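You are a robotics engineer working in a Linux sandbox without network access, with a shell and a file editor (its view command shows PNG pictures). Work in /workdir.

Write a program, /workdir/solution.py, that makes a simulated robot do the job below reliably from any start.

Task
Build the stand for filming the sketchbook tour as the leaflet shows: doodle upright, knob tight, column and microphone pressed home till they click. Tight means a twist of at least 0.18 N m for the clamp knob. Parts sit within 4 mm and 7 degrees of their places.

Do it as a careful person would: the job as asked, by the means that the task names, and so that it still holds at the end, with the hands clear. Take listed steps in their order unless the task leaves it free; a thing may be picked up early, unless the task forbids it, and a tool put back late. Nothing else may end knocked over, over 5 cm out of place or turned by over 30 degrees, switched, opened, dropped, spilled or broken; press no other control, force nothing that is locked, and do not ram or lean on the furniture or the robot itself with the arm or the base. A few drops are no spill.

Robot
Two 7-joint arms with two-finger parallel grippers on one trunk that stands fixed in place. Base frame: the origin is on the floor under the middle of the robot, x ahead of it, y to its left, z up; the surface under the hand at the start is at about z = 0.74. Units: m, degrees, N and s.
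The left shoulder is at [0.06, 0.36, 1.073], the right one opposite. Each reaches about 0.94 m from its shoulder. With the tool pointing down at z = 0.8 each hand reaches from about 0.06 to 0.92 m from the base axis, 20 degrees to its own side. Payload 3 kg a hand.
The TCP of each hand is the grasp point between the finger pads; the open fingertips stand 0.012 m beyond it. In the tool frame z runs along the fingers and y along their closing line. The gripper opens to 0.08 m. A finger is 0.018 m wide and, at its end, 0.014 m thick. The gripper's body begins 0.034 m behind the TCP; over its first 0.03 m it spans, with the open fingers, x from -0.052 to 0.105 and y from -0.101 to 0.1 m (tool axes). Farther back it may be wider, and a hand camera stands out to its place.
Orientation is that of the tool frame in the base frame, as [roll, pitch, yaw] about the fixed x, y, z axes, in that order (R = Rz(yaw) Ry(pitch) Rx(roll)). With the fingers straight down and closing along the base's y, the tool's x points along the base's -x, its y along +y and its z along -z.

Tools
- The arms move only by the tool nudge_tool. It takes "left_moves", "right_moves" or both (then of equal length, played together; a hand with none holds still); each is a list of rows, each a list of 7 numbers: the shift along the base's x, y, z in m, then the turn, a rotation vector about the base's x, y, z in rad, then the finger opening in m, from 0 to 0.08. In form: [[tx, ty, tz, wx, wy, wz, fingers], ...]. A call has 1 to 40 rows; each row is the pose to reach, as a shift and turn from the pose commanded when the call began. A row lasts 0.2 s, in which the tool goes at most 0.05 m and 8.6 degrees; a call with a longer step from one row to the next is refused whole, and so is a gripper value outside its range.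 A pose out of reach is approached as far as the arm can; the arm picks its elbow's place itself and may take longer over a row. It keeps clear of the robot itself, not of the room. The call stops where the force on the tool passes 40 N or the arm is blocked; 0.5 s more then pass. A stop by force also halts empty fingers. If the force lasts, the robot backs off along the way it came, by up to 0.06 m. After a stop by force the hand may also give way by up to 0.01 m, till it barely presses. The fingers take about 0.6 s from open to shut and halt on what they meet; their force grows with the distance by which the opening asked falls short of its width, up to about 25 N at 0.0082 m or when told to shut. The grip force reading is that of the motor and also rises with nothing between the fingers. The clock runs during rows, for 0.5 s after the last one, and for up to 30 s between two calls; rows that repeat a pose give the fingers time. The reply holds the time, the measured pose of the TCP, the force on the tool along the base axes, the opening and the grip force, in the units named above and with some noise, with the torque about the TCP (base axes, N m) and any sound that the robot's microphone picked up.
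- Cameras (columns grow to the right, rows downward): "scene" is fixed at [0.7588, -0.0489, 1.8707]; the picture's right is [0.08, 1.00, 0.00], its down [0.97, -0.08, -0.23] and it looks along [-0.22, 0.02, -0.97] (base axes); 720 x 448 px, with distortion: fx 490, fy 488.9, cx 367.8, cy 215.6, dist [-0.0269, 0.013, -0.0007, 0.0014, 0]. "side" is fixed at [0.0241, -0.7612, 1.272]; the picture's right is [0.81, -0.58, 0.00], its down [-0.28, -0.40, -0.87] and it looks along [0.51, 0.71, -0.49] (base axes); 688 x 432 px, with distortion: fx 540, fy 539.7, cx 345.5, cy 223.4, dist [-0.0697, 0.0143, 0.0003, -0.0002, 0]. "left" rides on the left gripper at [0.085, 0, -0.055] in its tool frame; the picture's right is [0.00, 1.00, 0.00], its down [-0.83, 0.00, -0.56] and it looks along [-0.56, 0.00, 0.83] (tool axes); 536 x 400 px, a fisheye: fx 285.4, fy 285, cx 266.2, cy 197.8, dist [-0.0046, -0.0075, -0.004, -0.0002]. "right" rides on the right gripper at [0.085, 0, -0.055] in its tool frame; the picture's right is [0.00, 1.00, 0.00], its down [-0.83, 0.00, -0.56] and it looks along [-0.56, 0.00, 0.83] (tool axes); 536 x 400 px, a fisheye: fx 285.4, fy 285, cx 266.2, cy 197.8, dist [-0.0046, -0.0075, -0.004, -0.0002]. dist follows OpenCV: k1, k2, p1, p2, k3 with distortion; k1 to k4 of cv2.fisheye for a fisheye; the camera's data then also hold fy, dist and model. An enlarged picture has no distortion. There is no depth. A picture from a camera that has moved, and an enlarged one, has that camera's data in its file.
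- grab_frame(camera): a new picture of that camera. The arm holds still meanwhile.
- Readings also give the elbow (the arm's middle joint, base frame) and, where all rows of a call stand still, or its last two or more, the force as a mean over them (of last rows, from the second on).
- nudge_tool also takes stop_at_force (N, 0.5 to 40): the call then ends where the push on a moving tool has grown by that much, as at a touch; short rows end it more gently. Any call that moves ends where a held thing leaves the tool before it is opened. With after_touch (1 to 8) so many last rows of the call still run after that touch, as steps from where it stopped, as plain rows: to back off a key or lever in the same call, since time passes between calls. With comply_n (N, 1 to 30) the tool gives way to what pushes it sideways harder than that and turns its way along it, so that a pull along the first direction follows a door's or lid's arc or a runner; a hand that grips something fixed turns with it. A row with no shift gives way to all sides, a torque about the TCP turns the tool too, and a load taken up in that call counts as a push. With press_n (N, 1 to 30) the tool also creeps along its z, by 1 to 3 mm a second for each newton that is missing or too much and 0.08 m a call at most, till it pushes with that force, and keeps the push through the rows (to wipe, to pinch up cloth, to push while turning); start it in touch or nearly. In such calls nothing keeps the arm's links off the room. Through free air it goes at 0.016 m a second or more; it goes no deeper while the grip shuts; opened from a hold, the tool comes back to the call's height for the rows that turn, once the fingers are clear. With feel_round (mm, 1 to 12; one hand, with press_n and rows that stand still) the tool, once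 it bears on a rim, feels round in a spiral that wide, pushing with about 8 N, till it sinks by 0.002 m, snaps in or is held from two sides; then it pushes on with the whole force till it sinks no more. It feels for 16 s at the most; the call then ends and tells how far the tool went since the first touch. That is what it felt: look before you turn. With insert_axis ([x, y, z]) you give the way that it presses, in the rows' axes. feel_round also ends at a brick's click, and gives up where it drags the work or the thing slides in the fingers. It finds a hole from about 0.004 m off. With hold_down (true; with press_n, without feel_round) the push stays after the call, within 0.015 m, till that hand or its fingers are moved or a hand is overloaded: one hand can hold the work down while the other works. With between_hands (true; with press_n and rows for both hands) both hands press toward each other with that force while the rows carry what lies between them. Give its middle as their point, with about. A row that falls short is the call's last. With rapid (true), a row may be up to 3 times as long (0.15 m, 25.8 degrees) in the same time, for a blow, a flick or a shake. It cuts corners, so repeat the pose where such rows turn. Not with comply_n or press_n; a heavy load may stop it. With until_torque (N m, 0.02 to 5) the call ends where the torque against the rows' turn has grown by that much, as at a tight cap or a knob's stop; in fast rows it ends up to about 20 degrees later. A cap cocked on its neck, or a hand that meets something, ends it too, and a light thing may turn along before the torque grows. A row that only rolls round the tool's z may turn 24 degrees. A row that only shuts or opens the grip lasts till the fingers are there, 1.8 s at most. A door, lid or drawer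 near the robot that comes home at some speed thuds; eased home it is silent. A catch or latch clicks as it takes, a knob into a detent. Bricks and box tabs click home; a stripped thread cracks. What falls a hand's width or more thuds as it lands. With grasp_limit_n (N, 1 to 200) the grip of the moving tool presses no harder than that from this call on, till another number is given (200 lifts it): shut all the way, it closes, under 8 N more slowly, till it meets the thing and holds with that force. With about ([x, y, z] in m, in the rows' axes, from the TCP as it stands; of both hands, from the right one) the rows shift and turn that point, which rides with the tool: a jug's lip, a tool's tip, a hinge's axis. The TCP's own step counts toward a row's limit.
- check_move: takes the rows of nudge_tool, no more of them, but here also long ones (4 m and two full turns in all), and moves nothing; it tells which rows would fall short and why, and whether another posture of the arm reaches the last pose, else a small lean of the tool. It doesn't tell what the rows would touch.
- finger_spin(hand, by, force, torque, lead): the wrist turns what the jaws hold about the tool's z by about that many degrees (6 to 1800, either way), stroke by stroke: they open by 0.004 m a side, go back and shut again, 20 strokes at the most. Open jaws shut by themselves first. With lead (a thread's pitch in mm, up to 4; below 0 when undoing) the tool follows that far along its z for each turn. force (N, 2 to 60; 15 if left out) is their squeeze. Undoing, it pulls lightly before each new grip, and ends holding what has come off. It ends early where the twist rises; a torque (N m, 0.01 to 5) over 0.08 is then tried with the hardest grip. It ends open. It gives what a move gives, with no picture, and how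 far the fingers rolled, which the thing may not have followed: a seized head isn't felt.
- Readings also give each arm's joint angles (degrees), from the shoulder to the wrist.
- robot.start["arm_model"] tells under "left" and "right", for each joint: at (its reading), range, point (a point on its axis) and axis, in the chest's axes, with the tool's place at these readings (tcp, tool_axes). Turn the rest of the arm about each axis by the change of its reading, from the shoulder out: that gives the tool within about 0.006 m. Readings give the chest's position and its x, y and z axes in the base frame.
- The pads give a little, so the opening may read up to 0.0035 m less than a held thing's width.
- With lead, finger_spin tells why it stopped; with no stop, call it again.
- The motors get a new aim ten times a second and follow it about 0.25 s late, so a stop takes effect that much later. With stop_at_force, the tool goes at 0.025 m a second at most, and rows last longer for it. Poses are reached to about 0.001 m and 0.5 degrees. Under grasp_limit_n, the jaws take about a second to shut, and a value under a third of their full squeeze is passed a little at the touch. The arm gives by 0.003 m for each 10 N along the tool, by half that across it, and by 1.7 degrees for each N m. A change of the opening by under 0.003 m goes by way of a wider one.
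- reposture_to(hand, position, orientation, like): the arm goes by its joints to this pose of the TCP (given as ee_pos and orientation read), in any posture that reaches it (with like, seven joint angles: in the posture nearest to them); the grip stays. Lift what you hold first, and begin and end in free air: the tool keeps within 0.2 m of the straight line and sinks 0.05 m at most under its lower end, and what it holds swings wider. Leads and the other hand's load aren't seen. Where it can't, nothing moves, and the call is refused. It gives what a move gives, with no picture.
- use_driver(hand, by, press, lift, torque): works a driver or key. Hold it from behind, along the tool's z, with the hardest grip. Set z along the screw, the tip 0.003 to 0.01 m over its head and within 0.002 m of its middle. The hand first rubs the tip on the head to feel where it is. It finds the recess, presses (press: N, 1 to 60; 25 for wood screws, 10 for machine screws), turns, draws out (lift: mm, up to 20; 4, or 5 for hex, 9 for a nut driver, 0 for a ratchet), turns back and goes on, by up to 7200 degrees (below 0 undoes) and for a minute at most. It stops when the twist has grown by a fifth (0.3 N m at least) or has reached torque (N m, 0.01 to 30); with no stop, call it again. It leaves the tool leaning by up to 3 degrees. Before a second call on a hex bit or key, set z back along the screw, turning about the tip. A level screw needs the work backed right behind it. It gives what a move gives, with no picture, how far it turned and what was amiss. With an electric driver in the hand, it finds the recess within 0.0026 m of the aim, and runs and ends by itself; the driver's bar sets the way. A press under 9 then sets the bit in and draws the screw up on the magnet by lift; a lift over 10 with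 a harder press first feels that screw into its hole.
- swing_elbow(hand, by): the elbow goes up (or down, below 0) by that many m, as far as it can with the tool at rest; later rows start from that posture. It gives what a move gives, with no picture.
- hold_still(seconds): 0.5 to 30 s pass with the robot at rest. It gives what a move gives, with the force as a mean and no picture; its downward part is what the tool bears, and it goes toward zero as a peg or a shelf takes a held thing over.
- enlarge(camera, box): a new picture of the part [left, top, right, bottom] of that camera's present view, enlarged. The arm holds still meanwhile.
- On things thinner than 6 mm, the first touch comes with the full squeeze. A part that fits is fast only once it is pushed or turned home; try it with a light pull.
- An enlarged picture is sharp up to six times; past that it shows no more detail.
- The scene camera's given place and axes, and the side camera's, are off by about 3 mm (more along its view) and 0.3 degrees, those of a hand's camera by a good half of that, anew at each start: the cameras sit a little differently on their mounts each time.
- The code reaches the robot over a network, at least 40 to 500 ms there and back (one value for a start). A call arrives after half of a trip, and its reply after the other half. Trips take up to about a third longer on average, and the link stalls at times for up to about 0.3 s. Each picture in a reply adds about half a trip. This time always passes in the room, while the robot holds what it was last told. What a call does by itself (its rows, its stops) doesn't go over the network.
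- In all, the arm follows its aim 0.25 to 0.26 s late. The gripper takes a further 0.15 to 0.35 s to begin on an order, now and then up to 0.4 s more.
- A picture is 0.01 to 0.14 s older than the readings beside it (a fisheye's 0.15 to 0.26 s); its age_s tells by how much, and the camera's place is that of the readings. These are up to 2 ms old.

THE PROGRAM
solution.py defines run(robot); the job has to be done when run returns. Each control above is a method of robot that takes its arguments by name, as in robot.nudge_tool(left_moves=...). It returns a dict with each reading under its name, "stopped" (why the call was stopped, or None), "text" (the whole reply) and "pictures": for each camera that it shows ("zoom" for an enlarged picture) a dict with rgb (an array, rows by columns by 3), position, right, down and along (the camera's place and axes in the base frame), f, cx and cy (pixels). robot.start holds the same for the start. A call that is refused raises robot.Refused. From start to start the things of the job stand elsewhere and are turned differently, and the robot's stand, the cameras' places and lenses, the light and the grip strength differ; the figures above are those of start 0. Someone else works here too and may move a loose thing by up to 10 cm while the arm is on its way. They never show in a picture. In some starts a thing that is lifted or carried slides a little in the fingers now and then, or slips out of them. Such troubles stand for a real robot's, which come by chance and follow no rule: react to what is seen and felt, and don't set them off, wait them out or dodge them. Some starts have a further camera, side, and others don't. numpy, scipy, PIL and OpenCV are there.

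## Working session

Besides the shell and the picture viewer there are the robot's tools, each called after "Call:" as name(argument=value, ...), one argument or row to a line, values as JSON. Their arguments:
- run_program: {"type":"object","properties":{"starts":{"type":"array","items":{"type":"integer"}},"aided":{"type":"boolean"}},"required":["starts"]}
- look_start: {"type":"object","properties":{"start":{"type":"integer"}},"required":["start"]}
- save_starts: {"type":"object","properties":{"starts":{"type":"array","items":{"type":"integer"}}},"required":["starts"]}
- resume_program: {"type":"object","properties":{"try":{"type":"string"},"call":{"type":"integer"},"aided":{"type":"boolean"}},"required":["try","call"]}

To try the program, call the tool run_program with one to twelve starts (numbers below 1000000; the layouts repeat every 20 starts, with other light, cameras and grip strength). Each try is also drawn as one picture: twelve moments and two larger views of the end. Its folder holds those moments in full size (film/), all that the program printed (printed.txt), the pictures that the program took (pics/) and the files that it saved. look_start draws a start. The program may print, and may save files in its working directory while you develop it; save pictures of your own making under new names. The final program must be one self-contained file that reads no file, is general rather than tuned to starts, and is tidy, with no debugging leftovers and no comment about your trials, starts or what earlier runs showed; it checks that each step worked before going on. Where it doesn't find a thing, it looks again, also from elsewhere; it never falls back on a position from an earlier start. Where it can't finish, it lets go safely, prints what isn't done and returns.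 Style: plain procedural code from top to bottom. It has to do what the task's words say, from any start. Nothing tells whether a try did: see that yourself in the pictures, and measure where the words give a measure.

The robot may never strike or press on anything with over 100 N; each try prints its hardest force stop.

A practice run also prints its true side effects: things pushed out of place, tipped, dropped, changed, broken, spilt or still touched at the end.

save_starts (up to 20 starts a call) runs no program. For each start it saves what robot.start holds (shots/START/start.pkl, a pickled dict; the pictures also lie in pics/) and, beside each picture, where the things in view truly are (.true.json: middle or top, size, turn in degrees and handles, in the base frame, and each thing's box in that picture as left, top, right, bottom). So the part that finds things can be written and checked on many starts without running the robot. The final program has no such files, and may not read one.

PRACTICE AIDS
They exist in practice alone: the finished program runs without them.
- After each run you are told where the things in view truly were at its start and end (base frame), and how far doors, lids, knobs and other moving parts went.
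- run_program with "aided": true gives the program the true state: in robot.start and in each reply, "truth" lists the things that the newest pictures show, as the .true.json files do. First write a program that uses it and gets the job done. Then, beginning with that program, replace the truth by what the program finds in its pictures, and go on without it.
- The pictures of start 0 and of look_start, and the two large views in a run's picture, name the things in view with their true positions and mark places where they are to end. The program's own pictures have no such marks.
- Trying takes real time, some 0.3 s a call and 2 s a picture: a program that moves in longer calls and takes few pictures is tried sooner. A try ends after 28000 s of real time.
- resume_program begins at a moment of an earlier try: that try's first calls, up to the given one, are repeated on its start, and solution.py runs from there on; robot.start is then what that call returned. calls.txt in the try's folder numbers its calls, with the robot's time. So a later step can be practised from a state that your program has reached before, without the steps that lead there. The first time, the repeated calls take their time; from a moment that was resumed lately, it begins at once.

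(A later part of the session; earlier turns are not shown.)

View /workdir/runs/014_start24/film.png

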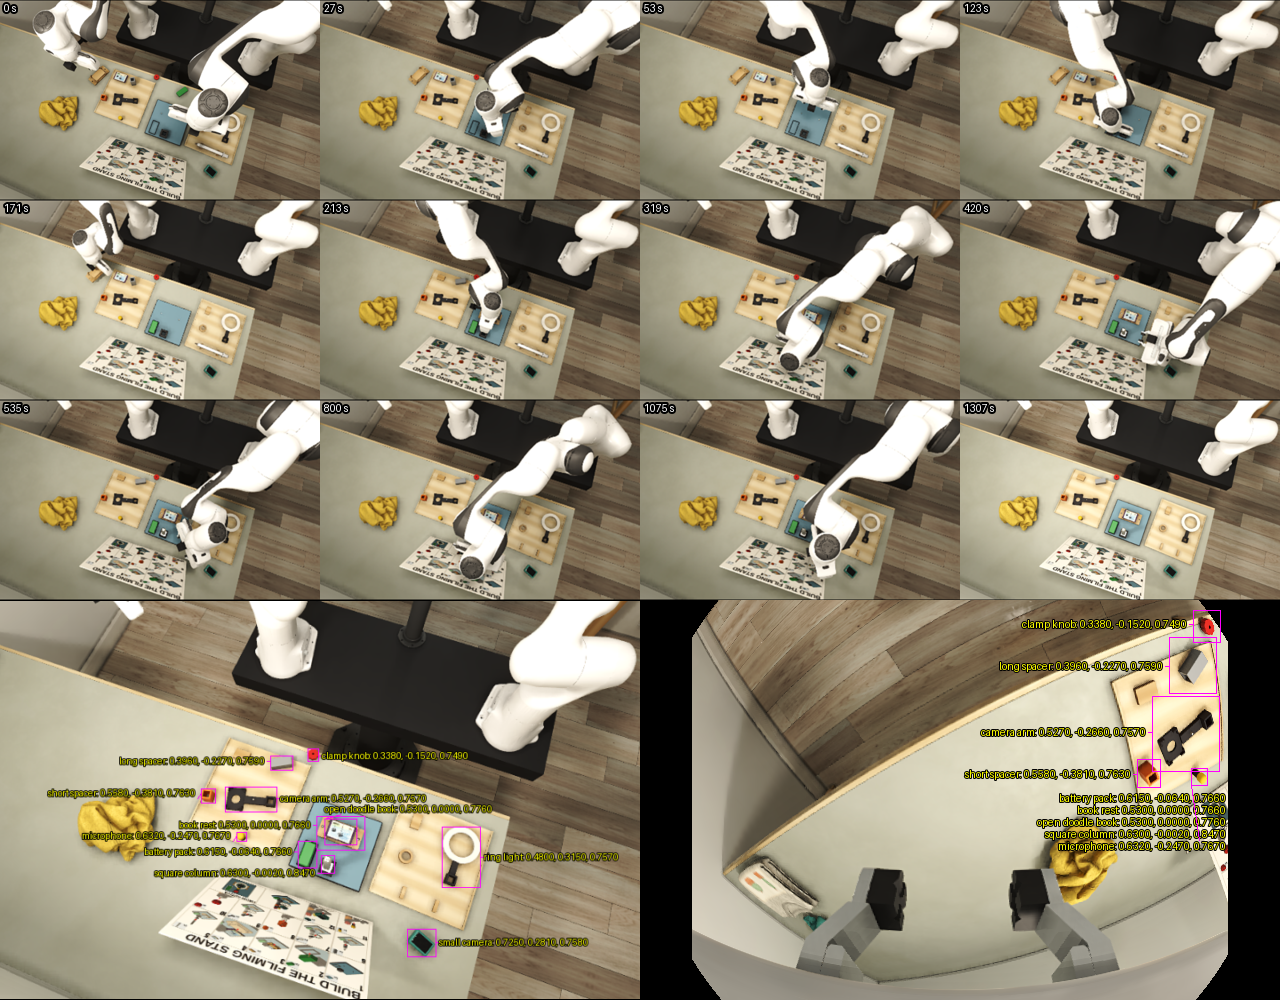

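```bash
cd /workdir; ls; wc -l dev/p*.py dev/dbg.py; cat mk.sh; ls runs
```

```text
__pycache__
dev
ed.py
lg.sh
mk.sh
mont.py
pics
runs
shots
solution.py
start0
truth.py
  175 dev/p1_geom.py
  108 dev/p1b_parts.py
  374 dev/p2_see.py
  290 dev/p3_robot.py
  322 dev/p4_find.py
  277 dev/p5_plan.py
  340 dev/p6_job.py
  100 dev/dbg.py
 1986 total
#!/bin/bash
# mk.sh [final]  builds solution.py
cd /workdir/dev
cat p1_geom.py p1b_parts.py p2_see.py p3_robot.py p4_find.py p5_plan.py p6_job.py > ../solution.py
[ "$1" = final ] || cat dbg.py >> ../solution.py
[ -n "$2" ] && echo "RESUME='$2'" >> ../solution.py
python3 -m py_compile ../solution.py && wc -l ../solution.py
001_start0
003_start0
004_start0
004_start4
005_start1
005_start12
005_start16
005_start18
005_start2
005_start5
005_start8
005_start9
006_start1
006_start4
007_start1
008_start1
009_start1
010_start1
011_start1
012_start1
013_start21
013_start22
013_start24
014_start21
014_start22
014_start24
```

```bash
cd /workdir; cat dev/p1_geom.py dev/p1b_parts.py
```

```text
from types import SimpleNamespace

import cv2
import numpy as np
from scipy.spatial import cKDTree
from scipy.spatial.transform import Rotation

MM = 0.001
UP = np.array([0.0, 0.0, 1.0])


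# ---------------------------------------------------------------- poses

def pose(place=(0, 0, 0), turn=(0, 0, 0)):
    """4x4 pose from a place (m) and a rotation vector (degrees)."""
    T = np.eye(4)
    T[:3, :3] = Rotation.from_rotvec(np.radians(turn)).as_matrix()
    T[:3, 3] = place
    return T


def inverse(T):
    out = np.eye(4)
    out[:3, :3] = T[:3, :3].T
    out[:3, 3] = -T[:3, :3].T @ T[:3, 3]
    return out


def carry(T, points):
    return np.asarray(points) @ T[:3, :3].T + T[:3, 3]


def shifted(T, by):
    out = T.copy()
    out[:3, 3] += by
    return out


def levelled(T):
    return pose(T[:3, 3], (0, 0, np.degrees(np.arctan2(T[1, 0], T[0, 0]))))


def turn_between(A, B):
    """Rotation vector (rad, base axes) that takes the orientation of A to that of B."""
    return Rotation.from_matrix(B[:3, :3] @ A[:3, :3].T).as_rotvec()


def degrees_between(A, B):
    return np.degrees(np.linalg.norm(turn_between(A, B)))


def distance(A, B):
    return np.linalg.norm(A[:3, 3] - B[:3, 3])


def nudged(T, step, about):
    """T after a small shift and turn (six numbers) about a point."""
    out = np.eye(4)
    out[:3, :3] = Rotation.from_rotvec(step[3:]).as_matrix()
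    out[:3, 3] = about + step[:3] - out[:3, :3] @ about
    return out @ T


def unit(v):
    return v / np.maximum(np.linalg.norm(v, axis=-1, keepdims=True), 1e-12)


# ---------------------------------------------------------------- shapes (sizes in mm)

def solid(colour, levels, x=0.0, y=0.0):
    """A skin over a run of rounded rectangles (half x, half y, corner radius, z), from below, outside first.

    The colour is one name, or one for each band between two levels."""
    widest = max(level[2] for level in levels)
    steps = 0 if widest == 0 else 2 if widest < 2.2 else 4 if widest < 20 else 10
    rings = []
    for a, b, r, z in levels:
        ring = []
        for corner, (sx, sy) in enumerate([(1, 1), (-1, 1), (-1, -1), (1, -1)]):
            for angle in np.radians(90 * corner + np.linspace(0, 90, steps + 1)):
                ring.append([x + sx * (a - r) + r * np.cos(angle), y + sy * (b - r) + r * np.sin(angle), z])
        rings.append(ring)
    return colour, np.array(rings) * MM


def block(colour, a, b, low, high, x=0.0, y=0.0, r=0.0):
    return solid(colour, [(0, 0, 0, low), (a, b, r, low), (a, b, r, high), (0, 0, 0, high)], x, y)


def turned(colour, profile, x=0.0, y=0.0):
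    return solid(colour, [(r, r, r, z) for r, z in profile], x, y)


def square(colour, profile, x=0.0, y=0.0):
    return solid(colour, [(a, a, 0, z) for a, z in profile], x, y)


def tapered(colour, levels):
    """A block whose sides may slope, from levels (x, x, y, y, z) listed from below."""
    rings = []
    for xa, xb, ya, yb, z in levels:
        (x0, x1), (y0, y1) = sorted((xa, xb)), sorted((ya, yb))
        rings.append([[x1, y1, z], [x0, y1, z], [x0, y0, z], [x1, y0, z]])
    rings = np.array(rings) * MM
    ends = np.repeat(rings.mean(1, keepdims=True), 4, 1)
    return colour, np.concatenate([ends[:1], rings, ends[-1:]])


def fluted(colour, profile):
    """A round thing with nine lobes."""
    angles = np.radians(np.arange(0, 360, 40)[:, None] + [-13.3, -8.3, 8.3, 13.3]).ravel()
    outline = np.column_stack([np.cos(angles), np.sin(angles), 0 * angles]) * np.tile([0.917, 1, 1, 0.917], 9)[:, None]
    return colour, np.array([r * outline + z * UP for r, z in profile]) * MM


def pillow(colour, a, b, low, high, r):
    """A block with all its edges rounded."""
    arc = [(r * (1 - np.sin(t)), r * (1 - np.cos(t))) for t in np.radians([0, 22.5, 45, 67.5, 90])]
    lower = [(a - d, b - d, r - d, low + h) for d, h in arc]
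    upper = [(a - d, b - d, r - d, high - h) for d, h in arc[::-1]]
    return solid(colour, [(0, 0, 0, low)] + lower + upper + [(0, 0, 0, high)])


def build_model(solids, spacing=1.5):
    """Faces, sample points on edges and sample points on faces of a list of solids."""
    faces, normals, colours = [], [], []
    points, tangents, sides, skin, skin_face = [], [], [], [], []
    for colour, rings in solids:
        fresh = np.linalg.norm(rings - np.roll(rings, 1, 1), axis=2).max(0) > 1e-7
        rings = rings[:, fresh]
        count, around = rings.shape[:2]
        index = -np.ones((count, around), int)
        for i in range(count - 1):
            for j in range(around):
                k = (j + 1) % around
                quad = np.array([rings[i, j], rings[i, k], rings[i + 1, k], rings[i + 1, j]])
                normal = np.cross(quad[2] - quad[0], quad[3] - quad[1])
                if np.linalg.norm(normal) < 1e-12:
                    continue
                index[i, j] = len(faces)
                amount = int(np.linalg.norm(normal) / 2 / (2 * spacing * MM) ** 2 + len(faces) * 0.618 % 1)
                u, v = ((np.arange(amount)[:, None] + len(faces)) * [0.7549, 0.5698] % 1).T
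                w0, w1 = np.linalg.norm(quad[1] - quad[0]), np.linalg.norm(quad[2] - quad[3])
                if abs(w1 - w0) > 1e-6:
                    v = (np.sqrt(w0 ** 2 + v * (w1 ** 2 - w0 ** 2)) - w0) / (w1 - w0)
                skin.extend(np.stack([(1 - u) * (1 - v), u * (1 - v), u * v, (1 - u) * v], 1) @ quad)
                skin_face += [len(faces)] * amount
                faces.append(quad)
                normals.append(unit(normal))
                colours.append(colour if isinstance(colour, str) else colour[i])
        if np.allclose(rings[0], rings[-1]):
            index[-1] = index[-2]
        for i in range(count - 1):
            for j in range(around):
                across = (rings[i, j], rings[i, (j + 1) % around], index[i, j], index[i - 1, j])
                along = (rings[i, j], rings[i + 1, j], index[i, j], index[i, j - 1])
                for start, end, one, other in (across, along):
                    length = np.linalg.norm(end - start)
                    if one < 0 or other < 0 or length < 1e-5 or normals[one] @ normals[other] > 0.9999:
                        continue
                    amount = max(1, round(length / (spacing * MM)))
                    for t in (np.arange(amount) + 0.5) / amount:
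                        points.append(start + t * (end - start))
                        tangents.append((end - start) / amount)
                        sides.append((one, other))
    model = dict(faces=faces, normals=normals, colours=colours, points=points, tangents=tangents,
                 sides=sides, skin=skin, skin_face=skin_face)
    model = {key: np.array(value) for key, value in model.items()}
    model['crease'] = np.einsum('ij,ij->i', *model['normals'][model['sides'].T]) < 0.85
    corners = model['faces'].reshape(-1, 3)
    model['middle'] = (corners.min(0) + corners.max(0)) / 2
    model['half'] = corners.max(0) - model['middle']
    model['shell'] = np.concatenate([model['skin'], model['points'][::2]])
    model['radius'] = np.linalg.norm(corners - model['middle'], axis=1).max()
    return model


def sleeve(colour, height):
    return square([colour, colour, colour, 'hole'], [(8.7, 0), (13, 0), (13, height), (8.7, height), (8.7, 0)])


def pin(low, high, x, y):
    return turned('steel', [(2.9, low), (2.9, high - 1.5), (1.9, high), (0, high)], x, y)


def brackets(colour, a, b, thick, long, low, high, x=0.0):
    """Four corner angles."""
    out = []
    for sx, sy in [(1, 1), (1, -1), (-1, 1), (-1, -1)]:
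        out.append(block(colour, thick / 2, long / 2, low, high, x + sx * (a - thick / 2), sy * (b - long / 2)))
        out.append(block(colour, (long - thick) / 2, thick / 2, low, high,
                         x + sx * (a - (long + thick) / 2), sy * (b - thick / 2)))
    return out


def leaning_sheet(colour, half_width, foot, top, height):
    _, rings = block(colour, 1.5, half_width, 0, height)
    rings[..., 0] += foot * MM + rings[..., 2] * (top - foot) / height
    return colour, rings


def gripper_model(opening):
    """The fingers and the palm as they hide things from the hand's camera, in the tool frame."""
    half = opening / MM / 2
    levels = [(11.5, 10, 27, -38), (11.5, 10, 27, -23), (9.5, 7, 15.5, -5.1), (9.5, 0, 15.5, -5), (9.5, 0, 15.5, 11.5)]
    fingers = [tapered('black', [(-x, x, side * (half + inner), side * (half + outer), z)
                                 for x, inner, outer, z in levels]) for side in (1, -1)]
    return build_model(fingers + [block('grey', 21, 100, -90, -36)], 20)


# Every part has its origin on its underside, and the axes that it has in the finished stand:
# z up, x from the book toward the column.
BOARD = [block('board', 140, 130, 0, 6), block('board', 140, 2, 6, 10, y=128), block('board', 140, 2, 6, 10, y=-128)]
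SOLIDS = {
    'base': [block('black', 100, 100, 0, 13.7, r=2), block('blue', 98, 98, 13.7, 14.3),
             square('black', [(0, 14.3), (19, 14.3), (19, 43.6), (10.3, 43.6), (8.8, 41.2), (8.8, 14.4)], 70.7),
             solid('black', [(35.1, 18.2, 0, 14.3), (35.1, 18.2, 0, 21.6), (34.6, 17.5, 0, 21.6), (32.5, 15.3, 0, 18.5),
                             (32.5, 15.3, 0, 14.3)], 55.2, -62.1),
             pin(14.3, 22, -30, 51.4), pin(14.3, 22, -30, -51.4)],
    'battery': [pillow('green', 32, 15, 0, 20, 2.7)],
    'rest': [block('wood', 29.1, 59.3, 0, 9, r=4), block('wood', 22.2, 34.9, 9, 17.2),
             *[turned('hole', [(3.7, 9), (3.7, 9.1), (0, 9.1)], 0, y) for y in (51.5, -51.5)],
             *brackets('wood', 29.2, 41.9, 3.8, 12, 9, 20.2)],
    'book': [block('purple', 24.5, 37, 0, 2.2, r=3), block('page', 22.5, 31.1, 2.2, 6.5)],
    'column': [square('steel', [(0, 0), (6.5, 0), (8, 2.6), (8, 26.3), (12.8, 26.3), (12.8, 30.2), (7.6, 30.2),
                                (7.6, 161.3), (5.6, 167.6), (0, 167.6)]),
               turned('steel', [(2.9, 167.6), (2.9, 177), (1.4, 179.3), (0, 179.3)])],
    'long spacer': [sleeve('grey', 60)],
    'ring light': [sleeve('black', 22), block('black', 19, 7.8, 0, 11.3, -32),
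                   turned('white', [(34, 2.9), (50.1, 2.9), (50.1, 11.3), (34, 11.3), (34, 2.9)], -99.8)],
    'short spacer': [sleeve('orange', 35)],
    'arm': [sleeve('black', 22), block('black', 31, 10.8, 0, 10, -44), pin(10, 16.8, -48, 0),
            solid('black', [(12.4, 12.4, 12.4, 0), (25, 33.1, 2, 0), (25, 33.1, 2, 4.4), (12.4, 12.4, 12.4, 4.4),
                            (12.4, 12.4, 12.4, 0)], -100.3),
            *brackets('black', 24.6, 32.6, 2.4, 12.3, 4.4, 10, -100.3)],
    'knob': [turned('red', [(3.3, 6), (3.3, 0), (12, 0), (12, 6)]), fluted('red', [(3.4, 6), (16, 6), (16, 18), (3.4, 18), (3.4, 6)])],
    'microphone': [turned('black', [(0, 0), (8, 0), (8, 20)]),
                   turned('yellow', [(0, 20), (8.6, 20), (10.6, 23), (10.6, 34), (9.7, 37.3), (7.8, 39.6), (4.6, 41.3),
                                     (0, 42)])],
    'camera': [turned('black', [(0, 0), (11.4, 0), (11.4, 10.4)]), pillow('teal', 20.1, 28, 10.4, 36.5, 4.3),
               block('black', 15.1, 22, 36.5, 36.7)],
    'left board': BOARD + [block('board', 16, 5, 6, 15, 110, 45), block('board', 16, 5, 6, 15, 110, -45),
                           block('board', 22, 12, 6, 14, -85, -75),
                           turned('board', [(19, 6), (19, 18), (12, 18), (12, 6)], 19, -70)],
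    'right board': BOARD,
    'leaflet': [leaning_sheet('paper', 210, -95, 44, 265)],
}

# Ranges of log(red / green), log(blue / green) and log brightness, where the table top has TABLE_COLOUR.
TABLE_COLOUR = np.array([135.0, 138.0, 125.0])
COLOURS = {
    'black': [(-0.10, 0.10), (-0.15, 0.05), (2.6, 4.2)],
    'blue': [(-0.36, -0.16), (0.02, 0.15), (4.1, 5.2)],
    'board': [(0.04, 0.16), (-0.34, -0.16), (4.5, 5.4)],
    'green': [(-1.20, -0.42), (-0.95, -0.38), (3.3, 4.9)],
    'grey': [(-0.06, 0.05), (-0.11, 0.03), (3.4, 4.85)],
    'hole': [(-0.20, 0.80), (-0.70, 0.05), (2.6, 4.3)],
    'orange': [(0.42, 1.00), (-0.95, -0.33), (3.2, 5.1)],
    'page': [(-0.28, 0.08), (-0.18, 0.14), (4.5, 5.6)],
    'paper': [(-0.04, 0.04), (-0.09, 0.00), (4.9, 5.6)],
    'purple': [(0.08, 0.35), (0.08, 0.50), (3.0, 4.5)],
    'red': [(0.70, 1.60), (-0.22, 0.03), (3.3, 5.0)],
    'steel': [(-0.04, 0.15), (-0.33, 0.03), (4.2, 5.7)],
    'teal': [(-0.90, -0.28), (-0.22, -0.02), (3.4, 4.9)],
    'white': [(-0.03, 0.03), (-0.09, 0.01), (4.9, 5.7)],
    'wood': [(0.11, 0.28), (-0.50, -0.26), (3.9, 5.2)],
    'yellow': [(0.08, 0.38), (-1.70, -0.80), (3.8, 5.3)],
}
SHADES = {'black': -1, 'blue': 1, 'white': 1, 'page': 1}
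MODELS = {name: build_model(solids, 3.0 if 'board' in name else 5.0 if name == 'leaflet' else 1.5)
          for name, solids in SOLIDS.items()}
SKETCHES = {name: build_model(solids, 1.8 + 60 * MODELS[name]['radius']) for name, solids in SOLIDS.items()}

# Turn about z (degrees) after which a thing looks the same; 0 for round ones.
PERIOD = {'base': 360, 'battery': 180, 'rest': 180, 'book': 180, 'column': 90, 'long spacer': 90, 'ring light': 360,
          'short spacer': 90, 'arm': 360, 'knob': 40, 'microphone': 0, 'camera': 180, 'left board': 360,
          'right board': 180, 'leaflet': 360}

# The turns (degrees) in which a part can rest other than upright.
TUMBLES = {'battery': [(90, 0, 0)], 'rest': [(180, 0, 0)], 'book': [(180, 0, 0)], 'column': [(90, 0, 0)],
           'long spacer': [(90, 0, 0)], 'ring light': [(179.9, 0, 6.5)], 'short spacer': [(90, 0, 0)],
           'arm': [(179.8, 0, 8.6)], 'knob': [(90, 0, 0), (180, 0, 0)], 'microphone': [(84, 0, 0)],
           'camera': [(32, 0, 0), (0, 51, 0), (90, 0, 0), (0, 90, 0), (180, 0, 0)]}
```

```bash
cd /workdir; cat dev/p2_see.py
```

```text
# ---------------------------------------------------------------- seeing a known shape

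def make_view(picture, camera, gain=(1.0, 1.0, 1.0)):
    """An enlarged picture with its camera's pose, in colours freed of the camera's cast."""
    T = np.eye(4)
    axes = np.array([picture['right'], picture['down'], picture['along']]).T
    T[:3, :3] = Rotation.from_matrix(axes).as_matrix()
    T[:3, 3] = picture['position']
    rgb = picture['rgb'].astype(np.float32) * np.float32(gain)
    return dict(T=T, f=picture['f'], centre=np.array([picture['cx'], picture['cy']]), rgb=rgb,
                leeway=1.0 if camera == 'scene' else 2.5, blockers=[], slopes={})


def project(view, points):
    local = (np.asarray(points) - view['T'][:3, 3]) @ view['T'][:3, :3]
    return view['centre'] + view['f'] * local[..., :2] / np.maximum(local[..., 2:], 1e-3)


def sample(image, pixels):
    grid = np.ascontiguousarray(pixels.reshape(len(pixels), -1, 2), np.float32)
    out = cv2.remap(image, grid, None, cv2.INTER_LINEAR, borderMode=cv2.BORDER_REPLICATE)
    return out.reshape(pixels.shape[:-1] + image.shape[2:])


def in_picture(view, pixels, margin=3):
    height, width = view['rgb'].shape[:2]
    return ((pixels > margin) & (pixels < np.array([width, height]) - 1 - margin)).all(-1)


def hidden(model, eye, points):
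    """Which points lie behind a face of the model, seen from the eye; all in the model's frame."""
    faces = model['faces'] - eye
    reach = np.einsum('ij,ij->i', faces[:, 0], model['normals'])
    faces, normals, reach = faces[reach < 0], model['normals'][reach < 0], reach[reach < 0]
    rays = points - eye
    covered = rays @ normals.T < reach - 0.05 * MM
    for k in range(4):
        covered &= rays @ np.cross(faces[:, k], faces[:, (k + 1) % 4]).T <= 1e-14
    return covered.any(1)


def unblocked(view, model, T, points):
    """Which points (in the model's frame) the view shows."""
    eye = view['T'][:3, 3]
    world = carry(T, points)
    seen = in_picture(view, project(view, world)) & ~hidden(model, carry(inverse(T), eye), points)
    sight = unit(carry(T, model['middle']) - eye)
    cone = model['radius'] / np.linalg.norm(carry(T, model['middle']) - eye)
    for other, place in view['blockers']:
        way = carry(place, other['middle']) - eye
        in_line = np.linalg.norm(np.cross(way, sight)) < other['radius'] + 1.3 * cone * np.linalg.norm(way)
        if other is not model and in_line and seen.any():
            back = inverse(place)
            seen[seen] = ~hidden(other, carry(back, eye), carry(back, world[seen]))
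    return seen


def visible_edges(view, model, T):
    """Indices of the edge points that the view shows, and whether each lies on an outline."""
    eye = carry(inverse(T), view['T'][:3, 3])
    facing = np.einsum('ijk,ik->ij', model['normals'][model['sides']], unit(eye - model['points']))
    outline = (facing.max(1) > 0) & (facing.min(1) <= 0)
    index = np.flatnonzero(outline | (model['crease'] & (facing.min(1) > 0.08)))
    index = index[unblocked(view, model, T, model['points'][index])]
    return index, outline[index]


def edge_pixels(view, model, T, index):
    """Pixel, unit normal and share of the picture (pixels of length) of edge points."""
    pixels = project(view, carry(T, model['points'][index]))
    run = project(view, carry(T, model['points'][index] + model['tangents'][index])) - pixels
    return pixels, unit(run[:, ::-1] * [1, -1]), np.linalg.norm(run, axis=1)


def polarity(view, model, T, index, pixels, normals):
    """+1 where an outline has to grow brighter along its normal, -1 where darker, 0 where either may be."""
    faces = model['sides'][index]
    outward = model['normals'][faces].sum(1)
    outward = project(view, carry(T, model['points'][index] + MM * outward)) - pixels
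    shade = np.select([model['colours'][faces[:, 0]] == colour for colour in SHADES], list(SHADES.values()))
    return -shade * np.sign(np.einsum('ij,ij->i', outward, normals))


def slopes(view, blur):
    """Gradients of the picture, on a scale on which dark and bright things show edges alike."""
    if blur not in view['slopes']:
        level = cv2.GaussianBlur(np.log(view['rgb'] + 30), (0, 0), blur)
        view['slopes'][blur] = [cv2.Sobel(level, -1, *way, scale=blur * 2.5 / 8) for way in ((1, 0), (0, 1))]
    return view['slopes'][blur]


def nearest_edges(view, pixels, normals, reach, signs):
    """Offset (pixels) and strength of the best edge of the picture along each normal."""
    blur = 1.1 if reach < 8 else 1.8
    steps = np.arange(-np.ceil(reach) - 1, np.ceil(reach) + 2)
    line = pixels[:, None] + steps[:, None] * normals[:, None]
    gx, gy = (sample(image, line) for image in slopes(view, blur))
    nx, ny = normals[:, None, :1], normals[:, None, 1:]
    across = gx * nx + gy * ny
    profile = np.linalg.norm(across, axis=2) * (across.sum(2) * signs[:, None] >= 0)
    askew = np.linalg.norm(gx * ny - gy * nx, axis=2)
    before, here, after = profile[:, :-2], profile[:, 1:-1], profile[:, 2:]
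    strength = np.maximum(here - 1.5 * askew[:, 1:-1], 0) * (here >= before) * (here > after)
    best = np.argmax(np.sqrt(strength) * np.exp(-(steps[1:-1] / reach) ** 2), axis=1)
    before, here, after, strength = (a[np.arange(len(best)), best] for a in (before, here, after, strength))
    fine = 0.5 * (after - before) / np.maximum(2 * here - before - after, 1e-6)
    return steps[best + 1] + np.clip(fine, -0.5, 0.5), strength


def edge_equations(view, model, T, reach, about):
    """Linear equations (rows, offsets in m, weights) for the small move of T that puts its edges on the picture's."""
    index, outline = visible_edges(view, model, T)
    if len(index) < 4:
        return np.zeros((0, 6)), np.zeros(0), np.zeros(0), index
    world = carry(T, model['points'][index])
    axes, eye = view['T'][:3, :3], view['T'][:3, 3]
    pixels, normals, share = edge_pixels(view, model, T, index)
    scale = view['f'] / ((world - eye) @ axes[:, 2])
    signs = outline * polarity(view, model, T, index, pixels, normals)
    offset, strength = nearest_edges(view, pixels, normals, max(2.5, reach * np.median(scale)), signs)
    lean = np.einsum('ij,ij->i', normals, pixels - view['centre']) / view['f']
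    push = np.column_stack([normals, -lean]) @ axes.T
    weight = strength ** 2 / (strength ** 2 + 0.12 ** 2) * np.minimum(share / scale / (1.5 * MM), 2)
    return np.column_stack([push, np.cross(world - about, push)]), offset / scale, weight, index


def stitch(tiles):
    """One picture from enlarged pictures of a fixed camera."""
    f = min(tile['f'] for tile in tiles)
    spans = np.array([[(np.array(corner) - [tile['cx'], tile['cy']]) * f / tile['f']
                       for corner in ([0, 0], tile['rgb'].shape[1::-1])] for tile in tiles])
    centre = -spans[:, 0].min(0)
    size = tuple(int(n) for n in spans[:, 1].max(0) + centre)
    rgb = np.zeros((size[1], size[0], 3), np.uint8)
    for tile, span in zip(tiles, spans):
        warp = np.column_stack([np.eye(2) * f / tile['f'], span[0] + centre])
        covered = cv2.warpAffine(np.full(tile['rgb'].shape[:2], 255, np.uint8), warp, size) == 255
        rgb[covered] = cv2.warpAffine(tile['rgb'], warp, size)[covered]
    return dict(tiles[0], rgb=rgb, f=f, cx=centre[0], cy=centre[1])


def floor_plan(view, low, high, z, cell):
    """The picture as it falls on a level plane (rows along x, columns along y), and where it has data."""
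    xs, ys = (np.arange(low[k], high[k], cell) for k in (0, 1))
    grid = np.stack([*np.meshgrid(xs, ys, indexing='ij'), np.full((len(xs), len(ys)), z)], -1)
    pixels = project(view, grid)
    spread = np.median(np.linalg.norm(np.diff(pixels[::8, ::8], axis=0), axis=2)) / 8
    rgb = cv2.GaussianBlur(view['rgb'], (0, 0), 0.4 * spread) if spread > 1.5 else view['rgb']
    return sample(rgb, pixels), in_picture(view, pixels), grid


def tones(rgb):
    level = np.log(rgb + 15)
    return np.stack([level[..., 0] - level[..., 1], level[..., 2] - level[..., 1], level.mean(-1)], -1)


def likeness(tone, colour, leeway=1.0):
    """How well tones fit a named colour, from 0 to 1."""
    low, high = np.array(COLOURS[colour], np.float32).T
    softness = np.float32([0.03, 0.03, 0.15]) + np.float32([0.1, 0.1, 0]) * np.minimum(abs(low), abs(high))
    beyond = np.maximum(np.maximum(low - tone, tone - high), 0) / (leeway * softness)
    return np.exp(-0.5 * (beyond ** 2).sum(-1))


def table_gain(view, table_z):
    """Factors for red, green and blue that give the bare table top its usual colour."""
    rgb, shown, _ = floor_plan(view, (0.42, -0.75), (1.0, 0.35), table_z, 6 * MM)
    tone = tones(rgb[shown])
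    centre = np.array([0, -0.08, np.median(tone[:, 2])])
    for width in (0.12, 0.08, 0.05, 0.04, 0.04):
        weight = np.exp(-0.5 * (((tone - centre) / [width, 1.3 * width, 0.35]) ** 2).sum(1)) + 1e-12
        centre = weight @ tone / weight.sum()
    return TABLE_COLOUR / (weight @ rgb[shown] / weight.sum())


def visible_skin(view, model, T):
    """Points on the faces that the view shows (base frame), their colours and their shares of the picture."""
    eye = carry(inverse(T), view['T'][:3, 3])
    facing = np.einsum('ij,ij->i', model['normals'][model['skin_face']], unit(eye - model['skin']))
    index = np.flatnonzero(facing > 0.15)
    index = index[::1 + len(index) // 600]
    index = index[unblocked(view, model, T, model['skin'][index])]
    return carry(T, model['skin'][index]), model['colours'][model['skin_face'][index]], facing[index]


def agreement(views, model, T, slack=0.6 * MM):
    """How well the views bear out this pose by edges and colours, from 0 to 1."""
    edge_sum = edge_total = colour_sum = colour_total = 0.0
    for view in views:
        index, outline = visible_edges(view, model, T)
        points, colours, shares = visible_skin(view, model, T)
        if len(index) < 8 or len(points) < 4:
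            continue
        pixels, normals, share = edge_pixels(view, model, T, index)
        scale = view['f'] / ((carry(T, model['middle']) - view['T'][:3, 3]) @ view['T'][:3, 2])
        tolerance = max(1.2, slack * scale)
        signs = outline * polarity(view, model, T, index, pixels, normals)
        offset, strength = nearest_edges(view, pixels, normals, 2 * tolerance, signs)
        weight = share / scale * np.where(outline, 1, 0.5)
        edge_sum += weight @ (strength ** 2 / (strength ** 2 + 0.07 ** 2) * np.exp(-0.5 * (offset / tolerance) ** 2))
        edge_total += weight.sum()
        tone = tones(sample(view['rgb'], project(view, points)))
        for colour in set(colours):
            mine = colours == colour
            weight = shares[mine] / np.sqrt(shares[mine].sum())
            colour_sum += weight @ likeness(tone[mine], colour, view['leeway'])
            colour_total += weight.sum()
    return edge_sum / edge_total * colour_sum / colour_total if edge_total else 0.0


def fit(views, model, start, spread, reaches=(5, 4, 3, 2, 1.5, 1, 0.7, 0.5), axes=np.eye(3)):
    """The pose near start whose edges fit the views.

    spread is how far it may be from start (three mm, three degrees) along and about the axes."""
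    about = carry(start, model['middle'])
    frame = np.kron(np.eye(2), axes)
    stiffness = frame @ np.diag((MM / (np.array(spread) * ([MM] * 3 + [np.pi / 180] * 3))) ** 2) @ frame.T
    T = start
    for reach in reaches:
        middle = carry(T, model['middle'])
        matrix = stiffness.copy()
        target = stiffness @ np.concatenate([about - middle, turn_between(T, start)])
        for view in views:
            rows, offsets, weight, _ = edge_equations(view, model, T, reach * MM, middle)
            weight = weight / (1 + (offsets / (0.4 * reach * MM)) ** 2)
            matrix += rows.T @ (rows * weight[:, None])
            target += rows.T @ (weight * offsets)
        T = nudged(T, np.linalg.solve(matrix, target), middle)
    return T


def fit_with_camera(views, model, start, spread, reaches=(12, 12, 9, 9, 6, 6, 4, 4, 4, 3, 3, 2, 2, 1.5, 1, 1, 0.7)):
    """The pose of a thing together with the error in the mount of the camera that took the views."""
    spread = np.concatenate([spread, (0.6, 0.6, 1.0, 0.06, 0.06, 0.04)]) * np.tile([MM] * 3 + [np.pi / 180] * 3, 2)
    stiffness = np.diag((MM / spread) ** 2)
    T, mount = start, np.eye(4)
    for reach in reaches:
        about = T[:3, 3]
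        matrix = stiffness.copy()
        target = stiffness @ np.concatenate([start[:3, 3] - about, turn_between(T, start),
                                             -mount[:3, 3], turn_between(mount, np.eye(4))])
        for view in views:
            camera = view['T'] @ mount
            rows, offsets, weight, index = edge_equations(dict(view, T=camera), model, T, reach * MM, about)
            weight = weight / (1 + (offsets / (0.4 * reach * MM)) ** 2)
            arms = carry(T, model['points'][index[:len(rows)]]) - camera[:3, 3]
            rows = np.column_stack([rows, -rows[:, :3] @ camera[:3, :3], np.cross(rows[:, :3], arms) @ camera[:3, :3]])
            matrix += rows.T @ (rows * weight[:, None])
            target += rows.T @ (weight * offsets)
        step = np.linalg.solve(matrix, target)
        T, mount = nudged(T, step[:6], about), mount @ pose(step[6:9], np.degrees(step[9:]))
    return T, mount


def resting(name, turn, place=(0, 0, 0)):
    """Pose of a thing that is turned so and lies on a level surface with its middle over a place."""
    T = pose(turn=turn)
    model = MODELS[name]
    middle = carry(T, model['middle'])
    return shifted(T, np.array(place) - [middle[0], middle[1], carry(T, model['faces'])[..., 2].min()])


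def search(view, name, lies, low, high, z, keep=4):
    """The likeliest poses of a thing in a part of the table, found by trying every place and turn.

    lies are the ways in which it may lie, as (turn, yaws)."""
    model = SKETCHES[name]
    cell = max(2 * MM, model['radius'] / 40)
    eye = view['T'][:3, 3]
    height = max(carry(resting(name, turn), model['middle'])[2] for turn, _ in lies)
    level = z + min(height, 20 * MM)
    rim = int((1.2 * model['radius'] + 30 * MM) / cell)
    rgb, shown, grid = floor_plan(view, np.array(low) - rim * cell, np.array(high) + rim * cell, level, cell / 2)
    gx, gy = slopes(dict(rgb=rgb, slopes={}), 1.0)[::-1]
    layers = {}
    for k in range(8):
        c, s = np.cos(k * np.pi / 8), np.sin(k * np.pi / 8)
        strength = np.maximum(np.linalg.norm(c * gx + s * gy, axis=2) - np.linalg.norm(s * gx - c * gy, axis=2), 0)
        response = cv2.dilate(np.float32(shown * strength ** 2 / (strength ** 2 + 0.1 ** 2)), np.ones((3, 3)))
        layers[k] = np.ascontiguousarray(cv2.GaussianBlur(response, (0, 0), 1.2)[::2, ::2])
    tone = tones(rgb[::2, ::2])
    for colour in set(model['colours']):
        layers[colour] = np.float32(likeness(tone, colour, view['leeway']) * shown[::2, ::2])
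    grid = grid[::2, ::2]
    main = max(set(model['colours']), key=lambda colour: (model['colours'][model['skin_face']] == colour).sum())
    whole = dict(view, f=1.0, centre=np.array([50.0, 50.0]), rgb=np.empty((100, 100, 0)), blockers=[])
    side = max(8, int((eye[2] - z) * min(0.25 / cell, 1.2 / height)))
    found = []
    for top in range(rim, grid.shape[0] - rim, side):
        for left in range(rim, grid.shape[1] - rim, side):
            rows, columns = min(side, grid.shape[0] - rim - top), min(side, grid.shape[1] - rim - left)
            if layers[main][top - rim // 2:top + rows + rim // 2, left - rim // 2:left + columns + rim // 2].sum() < 8:
                continue
            anchor = grid[top + rows // 2, left + columns // 2]

            def average(points, keys, weights):
                flat = eye + (points - eye) * ((level - eye[2]) / (points[:, 2:] - eye[2]))
                steps = np.clip(np.rint((flat - anchor)[:, :2] / cell), -rim, rim).astype(int) + [top, left]
                total = np.zeros((rows, columns), np.float32)
                for (i, j), key, weight in zip(steps, keys, np.float32(weights / weights.sum())):
                    total += weight * layers[key][i:i + rows, j:j + columns]
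                return total

            for turn, yaws in lies:
                lying = resting(name, turn)
                for yaw in yaws:
                    T = pose((anchor[0], anchor[1], z), (0, 0, yaw)) @ lying
                    index, outline = visible_edges(whole, model, T)
                    points, colours, shares = visible_skin(whole, model, T)
                    if len(index) < 8 or len(points) < 4:
                        continue
                    run = model['tangents'][index] @ T[:3, :3].T
                    edge = carry(T, model['points'][index])
                    run -= (edge - eye) * run[:, 2:] / (edge[:, 2:] - eye[2])
                    bins = np.rint(np.arctan2(run[:, 0], -run[:, 1]) / (np.pi / 8)).astype(int) % 8
                    score = average(edge, bins, np.linalg.norm(run, axis=1) * np.where(outline, 1, 0.5))
                    shares = shares / np.sqrt([shares[colours == colour].sum() for colour in colours])
                    score *= average(points, colours, shares)
                    for _ in range(2):
                        i, j = np.unravel_index(np.argmax(score), score.shape)
                        found.append((score[i, j], shifted(T, grid[top + i, left + j] - anchor)))
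                        score[max(0, i - 8):i + 9, max(0, j - 8):j + 9] = 0
    chosen = []
    for score, T in sorted(found, key=lambda entry: -entry[0]):
        if len(chosen) < keep and score > 0.02 and not any(alike(name, T, other, 10 * MM, 25) for other in chosen):
            chosen.append(T)
    return chosen


def twins(name, T):
    """The poses in which a thing looks as it does in T."""
    turns = [pose(turn=(0, 0, yaw)) for yaw in range(0, 360, PERIOD[name] or 15)]
    if name in ('battery', 'long spacer', 'short spacer'):
        over = pose(2 * MODELS[name]['middle'] * UP, (180, 0, 0))
        turns += [over @ turn for turn in turns]
    return [T @ turn for turn in turns]


def nearest_twin(name, T, like):
    return min(twins(name, T), key=lambda twin: -np.trace(twin[:3, :3].T @ like[:3, :3]))


def misfit(name, T, like):
    """Distance (m) and angle (degrees) between two poses of a thing, leaving out turns that change nothing."""
    T, middle = nearest_twin(name, T, like), MODELS[name]['middle']
    angle = degrees_between(T, like) if PERIOD[name] > 40 else np.degrees(np.arccos(min(1, T[:3, 2] @ like[:3, 2])))
    return np.linalg.norm(carry(T, middle) - carry(like, middle)), angle


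def alike(name, T, like, shift, angle):
    apart, turned_by = misfit(name, T, like)
    return apart < shift and turned_by < angle


def ways_to_lie(name, fallen=False):
    """How a thing lies when it is laid out, or else may lie after a fall, as (turn, yaws)."""
    step = np.clip(0.25 / MODELS[name]['radius'], 3, 10)
    if name not in TUMBLES:
        return [((0, 0, 0), np.arange(-24, 25, step))]
    upright = [] if name == 'column' else [((0, 0, 0), np.arange(0, PERIOD[name] or 1, step))]
    return upright + [(turn, np.arange(0, 360, step)) for turn in TUMBLES[name] if fallen or not upright]


def sightings(view, name, lies, low, high, z, keep=4):
    """Fitted (score, pose) of a thing in one view, the best first."""
    model = MODELS[name]
    found = []
    for T in search(view, name, lies, low, high, z, keep):
        wide = max(1, model['radius'] / 0.1)
        T = fit([view], model, T, (20, 20, 1.5, 1, 1, 20), np.array([4, 3, 3, 2, 2]) * wide)
        found.append((agreement([view], model, T, wide * MM), T))
    return sorted(found, key=lambda entry: -entry[0])
```

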